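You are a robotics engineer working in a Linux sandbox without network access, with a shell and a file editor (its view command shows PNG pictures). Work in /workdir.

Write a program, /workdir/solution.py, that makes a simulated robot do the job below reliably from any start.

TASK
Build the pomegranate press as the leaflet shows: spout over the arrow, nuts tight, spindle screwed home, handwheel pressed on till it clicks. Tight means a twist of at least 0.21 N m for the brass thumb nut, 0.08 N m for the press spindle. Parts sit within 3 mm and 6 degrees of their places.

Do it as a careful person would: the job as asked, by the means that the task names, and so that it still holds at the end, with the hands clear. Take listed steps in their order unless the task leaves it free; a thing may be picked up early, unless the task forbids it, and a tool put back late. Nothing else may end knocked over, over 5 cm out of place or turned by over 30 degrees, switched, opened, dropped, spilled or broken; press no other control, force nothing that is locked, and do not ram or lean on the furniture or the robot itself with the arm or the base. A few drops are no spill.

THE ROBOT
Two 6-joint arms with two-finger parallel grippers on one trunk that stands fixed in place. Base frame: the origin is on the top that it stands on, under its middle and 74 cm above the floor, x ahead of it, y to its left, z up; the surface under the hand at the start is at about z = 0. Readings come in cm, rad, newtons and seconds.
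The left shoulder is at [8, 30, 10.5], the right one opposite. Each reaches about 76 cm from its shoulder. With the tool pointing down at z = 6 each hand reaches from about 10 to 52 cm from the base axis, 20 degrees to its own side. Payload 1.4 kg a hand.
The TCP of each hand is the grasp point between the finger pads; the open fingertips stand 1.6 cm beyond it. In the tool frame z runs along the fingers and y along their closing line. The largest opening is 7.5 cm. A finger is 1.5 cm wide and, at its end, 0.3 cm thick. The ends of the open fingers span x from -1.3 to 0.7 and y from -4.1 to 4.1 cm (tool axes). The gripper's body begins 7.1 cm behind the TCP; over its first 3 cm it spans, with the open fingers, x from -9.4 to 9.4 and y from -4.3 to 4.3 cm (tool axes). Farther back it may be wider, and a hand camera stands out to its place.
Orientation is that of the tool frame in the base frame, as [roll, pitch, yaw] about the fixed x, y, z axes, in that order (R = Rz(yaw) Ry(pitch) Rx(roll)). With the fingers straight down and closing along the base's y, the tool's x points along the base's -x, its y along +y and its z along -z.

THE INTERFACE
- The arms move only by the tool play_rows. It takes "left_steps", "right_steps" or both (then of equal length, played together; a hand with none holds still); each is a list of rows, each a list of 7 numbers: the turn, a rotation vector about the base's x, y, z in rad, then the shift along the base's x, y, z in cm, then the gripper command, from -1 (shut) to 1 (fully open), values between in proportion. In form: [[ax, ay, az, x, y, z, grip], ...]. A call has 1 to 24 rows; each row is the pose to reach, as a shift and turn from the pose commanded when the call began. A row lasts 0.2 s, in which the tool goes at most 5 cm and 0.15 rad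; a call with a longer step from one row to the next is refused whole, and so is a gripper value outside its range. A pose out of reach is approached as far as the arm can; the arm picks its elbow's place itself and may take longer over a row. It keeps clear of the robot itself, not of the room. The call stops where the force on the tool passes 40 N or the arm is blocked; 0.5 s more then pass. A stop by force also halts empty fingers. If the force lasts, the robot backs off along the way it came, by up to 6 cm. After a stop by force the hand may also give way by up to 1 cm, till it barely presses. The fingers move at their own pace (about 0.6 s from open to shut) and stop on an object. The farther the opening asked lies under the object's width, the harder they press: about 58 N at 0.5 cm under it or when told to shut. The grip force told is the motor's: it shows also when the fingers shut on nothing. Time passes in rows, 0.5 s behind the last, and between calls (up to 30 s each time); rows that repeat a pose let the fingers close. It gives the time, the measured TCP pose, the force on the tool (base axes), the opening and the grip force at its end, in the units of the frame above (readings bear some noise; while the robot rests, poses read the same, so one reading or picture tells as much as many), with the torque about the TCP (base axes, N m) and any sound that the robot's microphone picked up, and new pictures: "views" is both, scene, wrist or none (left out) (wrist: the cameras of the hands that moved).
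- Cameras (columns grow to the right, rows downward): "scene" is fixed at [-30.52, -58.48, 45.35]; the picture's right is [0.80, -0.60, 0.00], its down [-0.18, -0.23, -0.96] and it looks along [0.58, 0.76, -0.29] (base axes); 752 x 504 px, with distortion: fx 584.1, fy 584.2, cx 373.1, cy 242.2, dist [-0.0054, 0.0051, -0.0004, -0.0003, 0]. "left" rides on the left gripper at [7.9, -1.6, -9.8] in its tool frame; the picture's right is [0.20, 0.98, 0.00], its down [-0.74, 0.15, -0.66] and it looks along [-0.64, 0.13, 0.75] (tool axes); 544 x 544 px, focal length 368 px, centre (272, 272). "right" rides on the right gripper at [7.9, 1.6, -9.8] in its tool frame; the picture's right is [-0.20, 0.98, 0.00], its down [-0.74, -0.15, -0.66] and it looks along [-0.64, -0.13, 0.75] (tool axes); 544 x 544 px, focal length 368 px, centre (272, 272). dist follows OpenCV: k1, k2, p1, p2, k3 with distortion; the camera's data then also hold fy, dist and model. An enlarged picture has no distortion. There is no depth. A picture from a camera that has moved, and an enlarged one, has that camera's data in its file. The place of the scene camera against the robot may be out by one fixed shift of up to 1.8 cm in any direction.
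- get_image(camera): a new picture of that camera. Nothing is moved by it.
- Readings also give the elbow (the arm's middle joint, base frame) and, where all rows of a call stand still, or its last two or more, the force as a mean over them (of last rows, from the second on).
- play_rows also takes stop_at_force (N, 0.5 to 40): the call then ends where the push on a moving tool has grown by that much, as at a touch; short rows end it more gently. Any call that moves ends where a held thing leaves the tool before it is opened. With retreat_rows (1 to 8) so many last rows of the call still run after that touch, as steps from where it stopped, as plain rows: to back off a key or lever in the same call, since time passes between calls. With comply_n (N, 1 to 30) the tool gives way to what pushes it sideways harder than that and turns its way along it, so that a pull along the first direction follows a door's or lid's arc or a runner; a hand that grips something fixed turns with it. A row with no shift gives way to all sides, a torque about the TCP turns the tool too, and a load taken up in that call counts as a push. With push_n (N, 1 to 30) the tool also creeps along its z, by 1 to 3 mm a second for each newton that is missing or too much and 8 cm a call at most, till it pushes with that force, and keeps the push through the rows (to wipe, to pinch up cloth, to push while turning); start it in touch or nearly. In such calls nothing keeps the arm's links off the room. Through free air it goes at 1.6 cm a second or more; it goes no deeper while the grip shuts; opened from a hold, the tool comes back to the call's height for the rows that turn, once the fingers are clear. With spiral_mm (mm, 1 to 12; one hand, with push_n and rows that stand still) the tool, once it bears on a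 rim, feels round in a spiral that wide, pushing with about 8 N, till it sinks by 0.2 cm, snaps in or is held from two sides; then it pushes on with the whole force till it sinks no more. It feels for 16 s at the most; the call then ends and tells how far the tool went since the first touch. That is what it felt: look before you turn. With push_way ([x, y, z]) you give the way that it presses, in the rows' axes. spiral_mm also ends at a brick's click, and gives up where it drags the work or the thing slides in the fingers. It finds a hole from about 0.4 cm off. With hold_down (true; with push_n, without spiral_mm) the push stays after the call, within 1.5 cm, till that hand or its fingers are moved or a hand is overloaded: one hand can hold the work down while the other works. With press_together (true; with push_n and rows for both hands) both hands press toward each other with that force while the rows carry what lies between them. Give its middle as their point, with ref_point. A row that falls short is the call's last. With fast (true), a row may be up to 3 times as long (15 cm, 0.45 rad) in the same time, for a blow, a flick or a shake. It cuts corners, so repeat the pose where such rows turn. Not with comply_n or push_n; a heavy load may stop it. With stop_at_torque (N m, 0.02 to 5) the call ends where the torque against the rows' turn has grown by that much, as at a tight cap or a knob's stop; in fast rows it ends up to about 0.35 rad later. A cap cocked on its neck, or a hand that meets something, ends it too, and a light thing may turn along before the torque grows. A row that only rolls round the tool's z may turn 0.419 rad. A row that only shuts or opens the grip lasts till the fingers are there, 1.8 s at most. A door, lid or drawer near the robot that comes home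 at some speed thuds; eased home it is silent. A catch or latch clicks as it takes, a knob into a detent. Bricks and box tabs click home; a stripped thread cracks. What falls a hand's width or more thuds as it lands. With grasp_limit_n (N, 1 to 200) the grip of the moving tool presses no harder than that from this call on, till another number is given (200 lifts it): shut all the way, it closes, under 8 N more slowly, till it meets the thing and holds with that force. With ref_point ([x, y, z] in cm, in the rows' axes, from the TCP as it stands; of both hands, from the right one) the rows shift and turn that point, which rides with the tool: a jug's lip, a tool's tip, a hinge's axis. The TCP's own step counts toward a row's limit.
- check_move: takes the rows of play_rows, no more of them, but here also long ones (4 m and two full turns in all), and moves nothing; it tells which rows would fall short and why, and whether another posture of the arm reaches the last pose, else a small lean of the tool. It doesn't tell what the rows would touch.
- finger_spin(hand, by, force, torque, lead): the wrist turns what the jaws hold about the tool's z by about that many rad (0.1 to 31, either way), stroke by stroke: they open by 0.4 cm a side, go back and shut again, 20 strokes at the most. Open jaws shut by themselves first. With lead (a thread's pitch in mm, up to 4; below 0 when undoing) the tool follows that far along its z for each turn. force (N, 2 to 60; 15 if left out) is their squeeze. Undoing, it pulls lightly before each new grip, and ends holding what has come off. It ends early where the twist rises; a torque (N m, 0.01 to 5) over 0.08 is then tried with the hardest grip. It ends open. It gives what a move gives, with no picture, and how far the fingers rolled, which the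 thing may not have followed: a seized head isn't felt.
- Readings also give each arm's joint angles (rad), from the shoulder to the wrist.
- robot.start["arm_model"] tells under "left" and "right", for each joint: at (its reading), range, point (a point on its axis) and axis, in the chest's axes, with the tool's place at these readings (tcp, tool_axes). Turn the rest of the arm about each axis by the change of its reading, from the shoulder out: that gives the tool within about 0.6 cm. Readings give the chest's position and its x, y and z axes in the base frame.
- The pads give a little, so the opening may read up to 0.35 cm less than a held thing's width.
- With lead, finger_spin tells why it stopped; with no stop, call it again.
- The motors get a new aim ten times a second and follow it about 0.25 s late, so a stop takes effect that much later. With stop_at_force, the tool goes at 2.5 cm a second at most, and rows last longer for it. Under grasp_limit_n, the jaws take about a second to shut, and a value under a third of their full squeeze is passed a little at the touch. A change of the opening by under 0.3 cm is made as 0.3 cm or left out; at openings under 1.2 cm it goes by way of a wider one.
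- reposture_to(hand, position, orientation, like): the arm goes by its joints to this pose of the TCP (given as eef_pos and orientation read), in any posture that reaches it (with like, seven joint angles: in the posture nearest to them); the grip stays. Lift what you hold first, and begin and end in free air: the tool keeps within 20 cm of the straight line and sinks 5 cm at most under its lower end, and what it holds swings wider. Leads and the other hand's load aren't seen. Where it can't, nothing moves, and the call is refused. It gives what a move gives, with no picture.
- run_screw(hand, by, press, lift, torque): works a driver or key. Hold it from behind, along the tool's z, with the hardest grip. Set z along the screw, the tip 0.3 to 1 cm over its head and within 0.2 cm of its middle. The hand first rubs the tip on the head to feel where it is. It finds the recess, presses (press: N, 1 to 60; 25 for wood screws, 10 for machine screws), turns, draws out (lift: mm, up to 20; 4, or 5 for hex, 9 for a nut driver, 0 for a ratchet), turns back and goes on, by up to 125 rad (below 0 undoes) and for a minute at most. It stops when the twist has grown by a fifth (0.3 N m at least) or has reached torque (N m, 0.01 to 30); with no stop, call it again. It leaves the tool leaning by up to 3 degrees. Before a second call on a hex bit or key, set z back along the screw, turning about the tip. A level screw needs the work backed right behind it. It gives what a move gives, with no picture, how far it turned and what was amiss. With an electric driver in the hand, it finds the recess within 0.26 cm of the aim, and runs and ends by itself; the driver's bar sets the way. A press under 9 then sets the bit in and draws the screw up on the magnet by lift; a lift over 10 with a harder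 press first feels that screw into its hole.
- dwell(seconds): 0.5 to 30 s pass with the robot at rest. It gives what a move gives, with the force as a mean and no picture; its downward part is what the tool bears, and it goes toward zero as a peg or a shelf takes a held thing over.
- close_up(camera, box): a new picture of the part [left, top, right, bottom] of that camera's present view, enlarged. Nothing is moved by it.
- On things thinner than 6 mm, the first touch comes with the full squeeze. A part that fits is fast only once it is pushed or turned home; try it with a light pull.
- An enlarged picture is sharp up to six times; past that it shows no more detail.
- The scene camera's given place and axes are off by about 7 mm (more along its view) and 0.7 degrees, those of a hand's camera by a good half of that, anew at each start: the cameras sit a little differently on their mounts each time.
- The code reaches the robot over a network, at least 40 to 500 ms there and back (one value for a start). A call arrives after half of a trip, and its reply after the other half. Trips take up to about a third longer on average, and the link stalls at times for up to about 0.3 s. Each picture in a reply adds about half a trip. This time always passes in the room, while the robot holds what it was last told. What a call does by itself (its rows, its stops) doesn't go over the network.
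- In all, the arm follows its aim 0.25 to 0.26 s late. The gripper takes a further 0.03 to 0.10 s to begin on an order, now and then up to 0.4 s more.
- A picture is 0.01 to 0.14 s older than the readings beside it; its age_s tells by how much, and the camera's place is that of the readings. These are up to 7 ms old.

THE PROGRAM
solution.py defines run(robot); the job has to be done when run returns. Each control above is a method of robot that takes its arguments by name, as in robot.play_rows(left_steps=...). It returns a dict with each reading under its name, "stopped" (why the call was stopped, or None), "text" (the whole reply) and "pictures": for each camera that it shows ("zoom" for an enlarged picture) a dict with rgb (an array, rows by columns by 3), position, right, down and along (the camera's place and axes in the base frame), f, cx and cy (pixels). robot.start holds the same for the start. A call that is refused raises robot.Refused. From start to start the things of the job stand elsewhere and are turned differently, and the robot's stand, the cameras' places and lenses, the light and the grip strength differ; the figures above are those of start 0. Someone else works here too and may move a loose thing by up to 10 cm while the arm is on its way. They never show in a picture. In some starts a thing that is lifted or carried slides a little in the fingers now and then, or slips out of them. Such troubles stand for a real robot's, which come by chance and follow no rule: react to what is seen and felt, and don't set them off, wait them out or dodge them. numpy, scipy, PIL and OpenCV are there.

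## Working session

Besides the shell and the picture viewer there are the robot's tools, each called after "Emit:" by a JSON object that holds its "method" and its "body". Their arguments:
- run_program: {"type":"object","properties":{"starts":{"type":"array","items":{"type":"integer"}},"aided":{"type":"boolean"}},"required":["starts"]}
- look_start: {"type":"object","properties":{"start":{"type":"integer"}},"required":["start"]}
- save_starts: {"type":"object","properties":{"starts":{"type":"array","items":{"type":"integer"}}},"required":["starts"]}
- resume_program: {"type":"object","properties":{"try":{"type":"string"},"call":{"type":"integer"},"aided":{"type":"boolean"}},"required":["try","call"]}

Start 0 reads:
t: 0.0
left_eef_pos: [39.74, 29.5, 11.61]
left_orientation: [-3.135, -0.014, -3.14]
left_force: [-0.6, 0.5, -0.4]
left_ft_torque: [-0.02, -0.01, 0.0]
left_gripper_width: 7.5
left_grip_force: 0.0
left_joint angles: [0.01, 0.442, 0.0, 1.319, 1.393, 1.562, 0.012]
left_elbow: [19.31, 29.9, 34.4]
right_eef_pos: [39.38, -29.59, 12.3]
right_orientation: [3.135, -0.042, 3.138]
right_force: [0.2, -0.5, 0.3]
right_ft_torque: [-0.01, 0.03, 0.04]
right_gripper_width: 7.5
right_grip_force: 0.0
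right_joint angles: [0.009, 0.457, 0.0, 1.278, 1.449, 1.564, 0.01]
right_elbow: [19.58, -29.9, 34.21]
chest position: [-0.0, -0.01, 10.49]
chest axes: [[1.0, 0.0, 0.0], [0.0, 1.0, 0.0], [0.0, 0.0, 1.0]]
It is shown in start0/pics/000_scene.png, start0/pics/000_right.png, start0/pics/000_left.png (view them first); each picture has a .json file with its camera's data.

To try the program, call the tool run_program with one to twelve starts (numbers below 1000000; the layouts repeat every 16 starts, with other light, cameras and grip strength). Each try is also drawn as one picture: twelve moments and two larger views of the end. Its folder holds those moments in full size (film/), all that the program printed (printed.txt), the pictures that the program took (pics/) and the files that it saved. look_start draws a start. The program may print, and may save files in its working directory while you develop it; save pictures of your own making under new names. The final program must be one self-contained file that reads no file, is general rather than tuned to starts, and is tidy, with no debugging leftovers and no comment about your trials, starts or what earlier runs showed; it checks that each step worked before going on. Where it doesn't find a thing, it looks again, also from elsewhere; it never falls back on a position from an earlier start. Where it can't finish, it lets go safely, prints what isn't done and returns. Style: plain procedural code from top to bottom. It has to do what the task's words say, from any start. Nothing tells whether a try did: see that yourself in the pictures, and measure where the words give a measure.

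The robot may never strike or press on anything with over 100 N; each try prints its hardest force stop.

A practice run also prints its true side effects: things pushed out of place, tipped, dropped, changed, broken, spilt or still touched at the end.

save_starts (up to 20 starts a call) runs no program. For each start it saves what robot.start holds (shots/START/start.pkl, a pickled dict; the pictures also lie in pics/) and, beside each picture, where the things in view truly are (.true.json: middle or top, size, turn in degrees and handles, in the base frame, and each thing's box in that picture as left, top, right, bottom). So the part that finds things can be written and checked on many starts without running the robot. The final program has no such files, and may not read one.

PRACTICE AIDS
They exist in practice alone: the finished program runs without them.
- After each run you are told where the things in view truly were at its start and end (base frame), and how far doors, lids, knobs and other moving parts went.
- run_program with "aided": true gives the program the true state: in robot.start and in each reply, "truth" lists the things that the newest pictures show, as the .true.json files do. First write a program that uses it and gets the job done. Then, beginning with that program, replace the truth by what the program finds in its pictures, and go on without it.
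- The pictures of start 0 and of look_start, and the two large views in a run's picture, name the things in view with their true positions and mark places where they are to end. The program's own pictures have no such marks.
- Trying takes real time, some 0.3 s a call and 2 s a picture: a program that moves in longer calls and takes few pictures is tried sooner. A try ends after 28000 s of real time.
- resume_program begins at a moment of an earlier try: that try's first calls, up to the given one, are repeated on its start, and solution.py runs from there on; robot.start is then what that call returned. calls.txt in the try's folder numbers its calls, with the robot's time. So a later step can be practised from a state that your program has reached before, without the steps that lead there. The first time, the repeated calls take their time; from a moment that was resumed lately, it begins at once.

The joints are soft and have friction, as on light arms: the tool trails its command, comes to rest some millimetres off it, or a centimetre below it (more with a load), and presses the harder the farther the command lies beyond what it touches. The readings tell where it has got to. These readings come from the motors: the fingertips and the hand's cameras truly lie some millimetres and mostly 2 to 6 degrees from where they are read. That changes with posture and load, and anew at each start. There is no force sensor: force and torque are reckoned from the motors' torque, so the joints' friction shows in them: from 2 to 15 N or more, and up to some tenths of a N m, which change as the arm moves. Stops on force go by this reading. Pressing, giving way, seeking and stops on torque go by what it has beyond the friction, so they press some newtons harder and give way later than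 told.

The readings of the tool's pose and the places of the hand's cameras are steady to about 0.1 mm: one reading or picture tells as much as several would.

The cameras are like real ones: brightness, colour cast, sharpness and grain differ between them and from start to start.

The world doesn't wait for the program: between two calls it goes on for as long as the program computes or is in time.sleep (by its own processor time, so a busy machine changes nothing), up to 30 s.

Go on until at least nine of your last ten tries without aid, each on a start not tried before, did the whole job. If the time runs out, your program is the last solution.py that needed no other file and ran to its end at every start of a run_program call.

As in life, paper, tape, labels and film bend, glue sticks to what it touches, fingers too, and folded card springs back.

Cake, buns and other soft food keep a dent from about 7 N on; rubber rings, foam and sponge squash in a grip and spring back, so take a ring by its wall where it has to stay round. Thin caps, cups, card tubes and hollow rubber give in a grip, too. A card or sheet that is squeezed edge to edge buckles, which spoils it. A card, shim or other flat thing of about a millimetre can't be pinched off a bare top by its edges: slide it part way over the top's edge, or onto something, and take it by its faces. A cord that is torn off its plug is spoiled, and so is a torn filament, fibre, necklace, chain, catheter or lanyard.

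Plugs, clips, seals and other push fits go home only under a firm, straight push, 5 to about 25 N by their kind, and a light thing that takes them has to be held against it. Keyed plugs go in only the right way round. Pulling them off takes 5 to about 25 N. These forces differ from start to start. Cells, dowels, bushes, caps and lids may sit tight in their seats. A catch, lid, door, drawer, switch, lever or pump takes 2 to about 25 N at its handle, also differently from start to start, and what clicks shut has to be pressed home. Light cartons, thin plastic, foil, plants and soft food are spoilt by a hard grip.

```bash
cd /workdir; ls -laR . | head -50; cat start0/pics/*.json; nproc; free -g; python3 -V
```

```text
.:
total 16
drwxr-xr-x  4 agent agent 4096 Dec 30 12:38 .
drwxr-xr-x 22 root  root  4096 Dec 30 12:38 ..
drwxr-xr-x  2 agent agent 4096 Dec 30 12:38 pics
drwxr-xr-x  3 agent agent 4096 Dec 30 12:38 start0

./pics:
total 8
drwxr-xr-x 2 agent agent 4096 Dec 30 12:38 .
drwxr-xr-x 4 agent agent 4096 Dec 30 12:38 ..

./start0:
total 12
drwxr-xr-x 3 agent agent 4096 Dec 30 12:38 .
drwxr-xr-x 4 agent agent 4096 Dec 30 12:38 ..
drwxr-xr-x 2 agent agent 4096 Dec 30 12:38 pics

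./start0/pics:
total 1200
drwxr-xr-x 2 agent agent   4096 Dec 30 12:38 .
drwxr-xr-x 3 agent agent   4096 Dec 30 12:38 ..
-rw-r--r-- 1 agent agent    194 Jan  1  1970 000_left.json
-rw-r--r-- 1 agent agent 347862 Jan  1  1970 000_left.png
-rw-r--r-- 1 agent agent    194 Jan  1  1970 000_right.json
-rw-r--r-- 1 agent agent 342878 Jan  1  1970 000_right.png
-rw-r--r-- 1 agent agent    276 Jan  1  1970 000_scene.json
-rw-r--r-- 1 agent agent 514151 Jan  1  1970 000_scene.png
{"position": [31.93, 27.99, 21.49], "right": [-0.2054, 0.9787, -0.004], "down": [0.7481, 0.1597, 0.6441], "along": [0.631, 0.1293, -0.7649], "f": 368.1, "cx": 272.0, "cy": 272.0, "age_s": 0.023}{"position": [31.89, -27.98, 22.4], "right": [0.2056, 0.9786, -0.0014], "down": [0.7657, -0.16, 0.623], "along": [0.6095, -0.1292, -0.7822], "f": 368.1, "cx": 272.0, "cy": 272.0, "age_s": 0.026}{"position": [-30.52, -58.48, 45.35], "right": [0.7985, -0.602, 0.0], "down": [-0.1756, -0.2329, -0.9565], "along": [0.5759, 0.7637, -0.2917], "f": 584.1, "cx": 373.1, "cy": 242.2, "fy": 584.2, "dist": [-0.0054, 0.0051, -0.0004, -0.0003, 0], "model": "radial", "age_s": 0.035}2
               total        used        free      shared  buff/cache   available
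Mem:               3           0           3           0           0           3
Swap:              0           0           0
Python 3.13.15
```

View /workdir/start0/pics/000_scene.png

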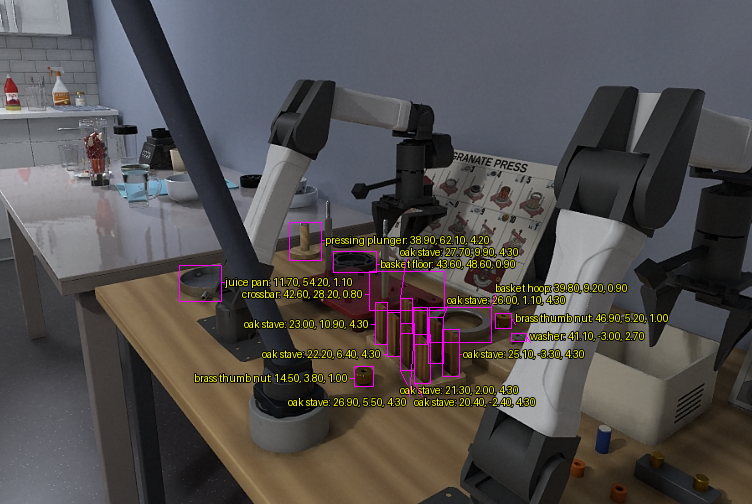

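View /workdir/start0/pics/000_right.png

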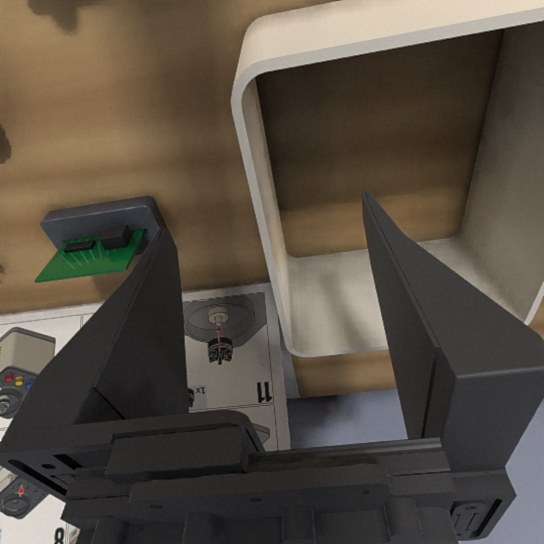

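View /workdir/start0/pics/000_left.png

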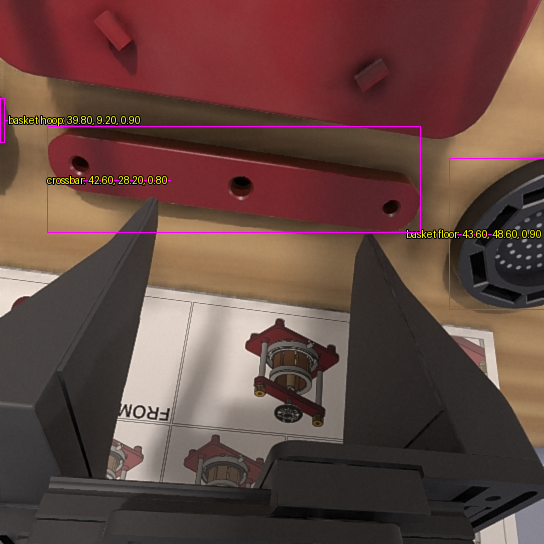

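Emit:
{"method": "save_starts", "body": {"starts": [0,1,2,3,4,5,6,7,8,9,10,11,12,13,14,15]}}

```text
shots/0: start.pkl, pics/000_scene.true.json, pics/000_right.true.json, pics/000_left.true.json
shots/1: start.pkl, pics/000_scene.true.json, pics/000_right.true.json, pics/000_left.true.json
shots/2: start.pkl, pics/000_scene.true.json, pics/000_right.true.json, pics/000_left.true.json
shots/3: start.pkl, pics/000_scene.true.json, pics/000_right.true.json, pics/000_left.true.json
shots/4: start.pkl, pics/000_scene.true.json, pics/000_right.true.json, pics/000_left.true.json
shots/5: start.pkl, pics/000_scene.true.json, pics/000_right.true.json, pics/000_left.true.json
shots/6: start.pkl, pics/000_scene.true.json, pics/000_right.true.json, pics/000_left.true.json
shots/7: start.pkl, pics/000_scene.true.json, pics/000_right.true.json, pics/000_left.true.json
shots/8: start.pkl, pics/000_scene.true.json, pics/000_right.true.json, pics/000_left.true.json
shots/9: start.pkl, pics/000_scene.true.json, pics/000_right.true.json, pics/000_left.true.json
shots/10: start.pkl, pics/000_scene.true.json, pics/000_right.true.json, pics/000_left.true.json
shots/11: start.pkl, pics/000_scene.true.json, pics/000_right.true.json, pics/000_left.true.json
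shots/12: start.pkl, pics/000_scene.true.json, pics/000_right.true.json, pics/000_left.true.json
shots/13: start.pkl, pics/000_scene.true.json, pics/000_right.true.json, pics/000_left.true.json
shots/14: start.pkl, pics/000_scene.true.json, pics/000_right.true.json, pics/000_left.true.json
shots/15: start.pkl, pics/000_scene.true.json, pics/000_right.true.json, pics/000_left.true.json
```

Emit:
{"method": "look_start", "body": {"start": 1}}

```text
t: 0.0
left_eef_pos: [39.8, 29.53, 11.09]
left_orientation: [-3.135, -0.013, -3.14]
left_force: [-0.2, 0.4, -0.3]
left_ft_torque: [0.02, 0.03, 0.01]
left_gripper_width: 7.49
left_grip_force: 0.2
left_joint angles: [0.009, 0.44, 0.0, 1.344, 1.368, 1.564, 0.009]
left_elbow: [19.29, 29.89, 34.4]
right_eef_pos: [39.91, -29.56, 11.87]
right_orientation: [3.135, -0.024, 3.138]
right_force: [-1.5, -0.4, -0.5]
right_ft_torque: [-0.02, 0.01, 0.03]
right_gripper_width: 7.49
right_grip_force: 0.0
right_joint angles: [0.007, 0.459, 0.0, 1.286, 1.419, 1.562, 0.01]
right_elbow: [19.7, -29.91, 34.2]
chest position: [-0.01, -0.0, 10.51]
chest axes: [[1.0, 0.0, 0.0], [0.0, 1.0, 0.0], [0.0, 0.0, 1.0]]
pictures: runs/002_start1/pics/000_scene.png, runs/002_start1/pics/000_right.png, runs/002_start1/pics/000_left.png
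```

```bash
cd /workdir; ls -R shots/0 runs; cat shots/0/pics/000_scene.true.json; echo; cat shots/0/pics/000_left.true.json; echo; cat shots/0/pics/000_right.true.json; python3 -c "
import pickle
s=pickle.load(open('shots/0/start.pkl','rb'))
for k,v in s.items():
    if k!='pictures': print(k,repr(v))
print({k:{a:(b if a!='rgb' else b.shape) for a,b in v.items()} for k,v in s['pictures'].items()})
"; pip list 2>/dev/null
```

```text
runs:
002_start1

runs/002_start1:
pics

runs/002_start1/pics:
000_left.json
000_left.png
000_right.json
000_right.png
000_scene.json
000_scene.png

shots/0:
pics
start.pkl

shots/0/pics:
000_left.json
000_left.png
000_left.true.json
000_right.json
000_right.png
000_right.true.json
000_scene.json
000_scene.png
000_scene.true.json
{"time_s": 0.0, "things": [{"name": "juice pan", "centre": [11.7, 54.2, 1.1], "size": [14.0, 16.4, 2.2], "yaw": -34.0, "tilt": 0, "foot_top_z": [0.0, 2.2], "box": [179, 265, 221, 301]}, {"name": "basket floor", "centre": [43.6, 48.6, 0.9], "size": [11.4, 11.4, 1.8], "yaw": -101.0, "tilt": 0, "foot_top_z": [0.0, 1.8], "box": [333, 251, 376, 272]}, {"name": "oak stave", "centre": [23.0, 10.9, 4.3], "size": [2.9, 0.8, 7.5], "yaw": -101.0, "tilt": 0, "foot_top_z": [0.5, 8.0], "box": [375, 302, 387, 344]}, {"name": "oak stave", "centre": [22.2, 6.4, 4.3], "size": [2.9, 0.8, 7.5], "yaw": -101.0, "tilt": 0, "foot_top_z": [0.5, 8.0], "box": [387, 312, 400, 356]}, {"name": "oak stave", "centre": [21.3, 2.0, 4.3], "size": [2.9, 0.8, 7.5], "yaw": -101.0, "tilt": 0, "foot_top_z": [0.5, 8.0], "box": [400, 323, 414, 370]}, {"name": "oak stave", "centre": [20.4, -2.4, 4.3], "size": [2.9, 0.8, 7.5], "yaw": -101.0, "tilt": 0, "foot_top_z": [0.5, 8.0], "box": [414, 334, 430, 383]}, {"name": "oak stave", "centre": [27.7, 9.9, 4.3],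 "size": [2.9, 0.8, 7.5], "yaw": -101.0, "tilt": 0, "foot_top_z": [0.5, 8.0], "box": [400, 298, 412, 333]}, {"name": "oak stave", "centre": [26.9, 5.5, 4.3], "size": [2.9, 0.8, 7.5], "yaw": -101.0, "tilt": 0, "foot_top_z": [0.5, 8.0], "box": [413, 307, 427, 344]}, {"name": "oak stave", "centre": [26.0, 1.1, 4.3], "size": [2.9, 0.8, 7.5], "yaw": -101.0, "tilt": 0, "foot_top_z": [0.5, 8.0], "box": [428, 317, 443, 363]}, {"name": "oak stave", "centre": [25.1, -3.3, 4.3], "size": [2.9, 0.8, 7.5], "yaw": -101.0, "tilt": 0, "foot_top_z": [0.5, 8.0], "box": [442, 329, 459, 376]}, {"name": "basket hoop", "centre": [39.8, 9.2, 0.9], "size": [11.1, 11.1, 1.8], "yaw": -86.0, "tilt": 0, "foot_top_z": [0.0, 1.8], "box": [429, 307, 491, 342]}, {"name": "pressing plunger", "centre": [38.9, 62.1, 4.2], "size": [7.7, 7.7, 8.3], "yaw": -79.0, "tilt": 0, "foot_top_z": [0.0, 8.3], "box": [289, 222, 321, 260]}, {"name": "crossbar", "centre": [42.6, 28.2, 0.8], "size": [21.8, 3.4, 1.6], "yaw": -90.0, "tilt": 0, "foot_top_z": [0.0, 1.6], "box": [369, 271, 444, 310]}, {"name": "washer", "centre": [41.1, -3.0, 2.7], "size": [2.4, 2.4, 0.3], "yaw": -90.0, "tilt": 0, "foot_top_z": [2.5, 2.8], "box": [511, 333, 526, 341]}, {"name": "brass thumb nut", "centre": [14.5, 3.8, 1.0], "size": [2.8, 2.8, 2.0], "yaw": -57.0, "tilt": 0, "foot_top_z": [0.0, 2.0], "box": [354, 366, 373, 386]}, {"name": "brass thumb nut", "centre": [46.9, 5.2, 1.0], "size": [2.8, 2.8, 2.0], "yaw": 150.0, "tilt": 0, "foot_top_z": [0.0, 2.0], "box": [495, 313, 511, 328]}]}
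{"time_s": 0.0, "things": [{"name": "juice pan", "centre": [11.7, 54.2, 1.1], "size": [14.0, 16.4, 2.2], "yaw": -34.0, "tilt": 0, "foot_top_z": [0.0, 2.2]}, {"name": "basket floor", "centre": [43.6, 48.6, 0.9], "size": [11.4, 11.4, 1.8], "yaw": -101.0, "tilt": 0, "foot_top_z": [0.0, 1.8], "box": [449, 158, 544, 309]}, {"name": "oak stave", "centre": [23.0, 10.9, 4.3], "size": [2.9, 0.8, 7.5], "yaw": -101.0, "tilt": 0, "foot_top_z": [0.5, 8.0]}, {"name": "oak stave", "centre": [22.2, 6.4, 4.3], "size": [2.9, 0.8, 7.5], "yaw": -101.0, "tilt": 0, "foot_top_z": [0.5, 8.0]}, {"name": "oak stave", "centre": [21.3, 2.0, 4.3], "size": [2.9, 0.8, 7.5], "yaw": -101.0, "tilt": 0, "foot_top_z": [0.5, 8.0]}, {"name": "oak stave", "centre": [20.4, -2.4, 4.3], "size": [2.9, 0.8, 7.5], "yaw": -101.0, "tilt": 0, "foot_top_z": [0.5, 8.0]}, {"name": "oak stave", "centre": [27.7, 9.9, 4.3], "size": [2.9, 0.8, 7.5], "yaw": -101.0, "tilt": 0, "foot_top_z": [0.5, 8.0]}, {"name": "oak stave", "centre": [26.9, 5.5, 4.3], "size": [2.9, 0.8, 7.5], "yaw": -101.0, "tilt": 0, "foot_top_z": [0.5, 8.0]}, {"name": "oak stave", "centre": [26.0, 1.1, 4.3], "size": [2.9, 0.8, 7.5], "yaw": -101.0, "tilt": 0, "foot_top_z": [0.5, 8.0]}, {"name": "oak stave", "centre": [25.1, -3.3, 4.3], "size": [2.9, 0.8, 7.5], "yaw": -101.0, "tilt": 0, "foot_top_z": [0.5, 8.0]}, {"name": "basket hoop", "centre": [39.8, 9.2, 0.9], "size": [11.1, 11.1, 1.8], "yaw": -86.0, "tilt": 0, "foot_top_z": [0.0, 1.8], "box": [0, 98, 4, 142]}, {"name": "pressing plunger", "centre": [38.9, 62.1, 4.2], "size": [7.7, 7.7, 8.3], "yaw": -79.0, "tilt": 0, "foot_top_z": [0.0, 8.3]}, {"name": "crossbar", "centre": [42.6, 28.2, 0.8], "size": [21.8, 3.4, 1.6], "yaw": -90.0, "tilt": 0, "foot_top_z": [0.0, 1.6], "box": [47, 126, 420, 232]}, {"name":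 "washer", "centre": [41.1, -3.0, 2.7], "size": [2.4, 2.4, 0.3], "yaw": -90.0, "tilt": 0, "foot_top_z": [2.5, 2.8]}, {"name": "brass thumb nut", "centre": [14.5, 3.8, 1.0], "size": [2.8, 2.8, 2.0], "yaw": -57.0, "tilt": 0, "foot_top_z": [0.0, 2.0]}, {"name": "brass thumb nut", "centre": [46.9, 5.2, 1.0], "size": [2.8, 2.8, 2.0], "yaw": 150.0, "tilt": 0, "foot_top_z": [0.0, 2.0]}]}
{"time_s": 0.0, "things": [{"name": "juice pan", "centre": [11.7, 54.2, 1.1], "size": [14.0, 16.4, 2.2], "yaw": -34.0, "tilt": 0, "foot_top_z": [0.0, 2.2]}, {"name": "basket floor", "centre": [43.6, 48.6, 0.9], "size": [11.4, 11.4, 1.8], "yaw": -101.0, "tilt": 0, "foot_top_z": [0.0, 1.8]}, {"name": "oak stave", "centre": [23.0, 10.9, 4.3], "size": [2.9, 0.8, 7.5], "yaw": -101.0, "tilt": 0, "foot_top_z": [0.5, 8.0]}, {"name": "oak stave", "centre": [22.2, 6.4, 4.3], "size": [2.9, 0.8, 7.5], "yaw": -101.0, "tilt": 0, "foot_top_z": [0.5, 8.0]}, {"name": "oak stave", "centre": [21.3, 2.0, 4.3], "size": [2.9, 0.8, 7.5], "yaw": -101.0, "tilt": 0, "foot_top_z": [0.5, 8.0]}, {"name": "oak stave", "centre": [20.4, -2.4, 4.3], "size": [2.9, 0.8, 7.5], "yaw": -101.0, "tilt": 0, "foot_top_z": [0.5, 8.0]}, {"name": "oak stave", "centre": [27.7, 9.9, 4.3], "size": [2.9, 0.8, 7.5], "yaw": -101.0, "tilt": 0, "foot_top_z": [0.5, 8.0]}, {"name": "oak stave", "centre": [26.9, 5.5, 4.3], "size": [2.9, 0.8, 7.5], "yaw": -101.0, "tilt": 0, "foot_top_z": [0.5, 8.0]}, {"name": "oak stave", "centre": [26.0, 1.1, 4.3], "size": [2.9, 0.8, 7.5], "yaw": -101.0, "tilt": 0, "foot_top_z": [0.5, 8.0]}, {"name": "oak stave", "centre": [25.1, -3.3, 4.3], "size": [2.9, 0.8, 7.5], "yaw": -101.0, "tilt": 0, "foot_top_z": [0.5, 8.0]}, {"name": "basket hoop", "centre": [39.8, 9.2, 0.9], "size": [11.1, 11.1, 1.8], "yaw": -86.0, "tilt":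 0, "foot_top_z": [0.0, 1.8]}, {"name": "pressing plunger", "centre": [38.9, 62.1, 4.2], "size": [7.7, 7.7, 8.3], "yaw": -79.0, "tilt": 0, "foot_top_z": [0.0, 8.3]}, {"name": "crossbar", "centre": [42.6, 28.2, 0.8], "size": [21.8, 3.4, 1.6], "yaw": -90.0, "tilt": 0, "foot_top_z": [0.0, 1.6]}, {"name": "washer", "centre": [41.1, -3.0, 2.7], "size": [2.4, 2.4, 0.3], "yaw": -90.0, "tilt": 0, "foot_top_z": [2.5, 2.8]}, {"name": "brass thumb nut", "centre": [14.5, 3.8, 1.0], "size": [2.8, 2.8, 2.0], "yaw": -57.0, "tilt": 0, "foot_top_z": [0.0, 2.0]}, {"name": "brass thumb nut", "centre": [46.9, 5.2, 1.0], "size": [2.8, 2.8, 2.0], "yaw": 150.0, "tilt": 0, "foot_top_z": [0.0, 2.0]}]}stopped None
text 't: 0.0\nleft_eef_pos: [39.74, 29.5, 11.61]\nleft_orientation: [-3.135, -0.014, -3.14]\nleft_force: [-0.6, 0.5, -0.4]\nleft_ft_torque: [-0.02, -0.01, 0.0]\nleft_gripper_width: 7.5\nleft_grip_force: 0.0\nleft_joint angles: [0.01, 0.442, 0.0, 1.319, 1.393, 1.562, 0.012]\nleft_elbow: [19.31, 29.9, 34.4]\nright_eef_pos: [39.38, -29.59, 12.3]\nright_orientation: [3.135, -0.042, 3.138]\nright_force: [0.2, -0.5, 0.3]\nright_ft_torque: [-0.01, 0.03, 0.04]\nright_gripper_width: 7.5\nright_grip_force: 0.0\nright_joint angles: [0.009, 0.457, 0.0, 1.278, 1.449, 1.564, 0.01]\nright_elbow: [19.58, -29.9, 34.21]\nchest position: [-0.0, -0.01, 10.49]\nchest axes: [[1.0, 0.0, 0.0], [0.0, 1.0, 0.0], [0.0, 0.0, 1.0]]'
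t 0.0
left_eef_pos [39.74, 29.5, 11.61]
left_orientation [-3.135, -0.014, -3.14]
left_force [-0.6, 0.5, -0.4]
left_ft_torque [-0.02, -0.01, 0.0]
left_gripper_width 7.5
left_grip_force 0.0
left_joint angles [0.01, 0.442, 0.0, 1.319, 1.393, 1.562, 0.012]
left_elbow [19.31, 29.9, 34.4]
right_eef_pos [39.38, -29.59, 12.3]
right_orientation [3.135, -0.042, 3.138]
right_force [0.2, -0.5, 0.3]
right_ft_torque [-0.01, 0.03, 0.04]
right_gripper_width 7.5
right_grip_force 0.0
right_joint angles [0.009, 0.457, 0.0, 1.278, 1.449, 1.564, 0.01]
right_elbow [19.58, -29.9, 34.21]
chest position [-0.0, -0.01, 10.49]
chest axes [[1.0, 0.0, 0.0], [0.0, 1.0, 0.0], [0.0, 0.0, 1.0]]
arm_model {'left': {'at': [0.00977, 0.44244, 0.0, 1.31999, 1.39347, 1.56294, 0.01152], 'range': [[-2.58309, 3.01942], [-1.53589, 2.05949], [0.0, 0.0], [0.03491, 3.05433], [-1.53589, 1.53589], [0.03491, 3.10669], [-2.05949, 2.05949]], 'point': [[6.0, 30.0, -4.09], [8.0, 29.98, 0.0], [8.0, 29.98, 0.0], [19.3, 29.87, 23.86], [44.49, 29.62, 25.09], [48.34, 29.59, 17.63], [44.34, 29.6, 14.16]], 'axis': [[0.0, 0.0, -1.0], [0.0097, 1.0, 0.0], [0.0, 0.0, 0.0], [0.0097, 1.0, 0.0], [0.0097, 1.0, 0.0], [0.9999, -0.0097, -0.0143], [0.0144, 0.0077, 0.9999]], 'slides': [False, False, False, False, False, False, False], 'tcp': [39.75, 29.49, 1.12], 'tool_axes': [[-0.9999, -0.0018, 0.0144], [-0.0019, 1.0, -0.0077], [-0.0144, -0.0077, -0.9999]]}, 'right': {'at': [0.00803, 0.45693, 0.0, 1.27758, 1.44915, 1.56294, 0.01117], 'range': [[-2.58309, 3.01942], [-1.53589, 2.05949], [0.0, 0.0], [0.03491, 3.05433], [-1.53589, 1.53589], [0.03491, 3.10669], [-2.05949, 2.05949]], 'point': [[6.0, -30.0, -4.09], [8.0, -29.98, 0.0], [8.0, -29.98, 0.0], [19.65, -29.89, 23.7], [44.8, -29.69, 25.62], [48.43, -29.66, 18.06], [44.34, -29.67, 14.7]], 'axis':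 [[0.0, 0.0, 1.0], [-0.008, 1.0, 0.0], [0.0, 0.0, 0.0], [-0.008, 1.0, 0.0], [-0.008, 1.0, 0.0], [-0.9991, -0.008, 0.0419], [-0.042, 0.0075, -0.9991]], 'slides': [False, False, False, False, False, False, False], 'tcp': [39.39, -29.55, 1.8], 'tool_axes': [[-0.9991, 0.0031, 0.042], [0.0035, 1.0, 0.0073], [-0.042, 0.0075, -0.9991]]}}
{'scene': {'position': array([-30.52, -58.48,  45.35]), 'right': array([ 0.7985, -0.602 ,  0.    ]), 'down': array([-0.1756, -0.2329, -0.9565]), 'along': array([ 0.5759,  0.7637, -0.2917]), 'f': 584.1, 'cx': 373.1, 'cy': 242.2, 'fy': 584.2, 'dist': array([-0.0054,  0.0051, -0.0004, -0.0003,  0.    ]), 'model': 'radial', 'age_s': 0.035, 'rgb': (504, 752, 3)}, 'right': {'position': array([ 31.89, -27.98,  22.4 ]), 'right': array([ 0.2056,  0.9786, -0.0014]), 'down': array([ 0.7657, -0.16  ,  0.623 ]), 'along': array([ 0.6095, -0.1292, -0.7822]), 'f': 368.1, 'cx': 272.0, 'cy': 272.0, 'age_s': 0.026, 'rgb': (544, 544, 3)}, 'left': {'position': array([31.93, 27.99, 21.49]), 'right': array([-0.2054,  0.9787, -0.004 ]), 'down': array([0.7481, 0.1597, 0.6441]), 'along': array([ 0.631 ,  0.1293, -0.7649]), 'f': 368.1, 'cx': 272.0, 'cy': 272.0, 'age_s': 0.023, 'rgb': (544, 544, 3)}}
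```

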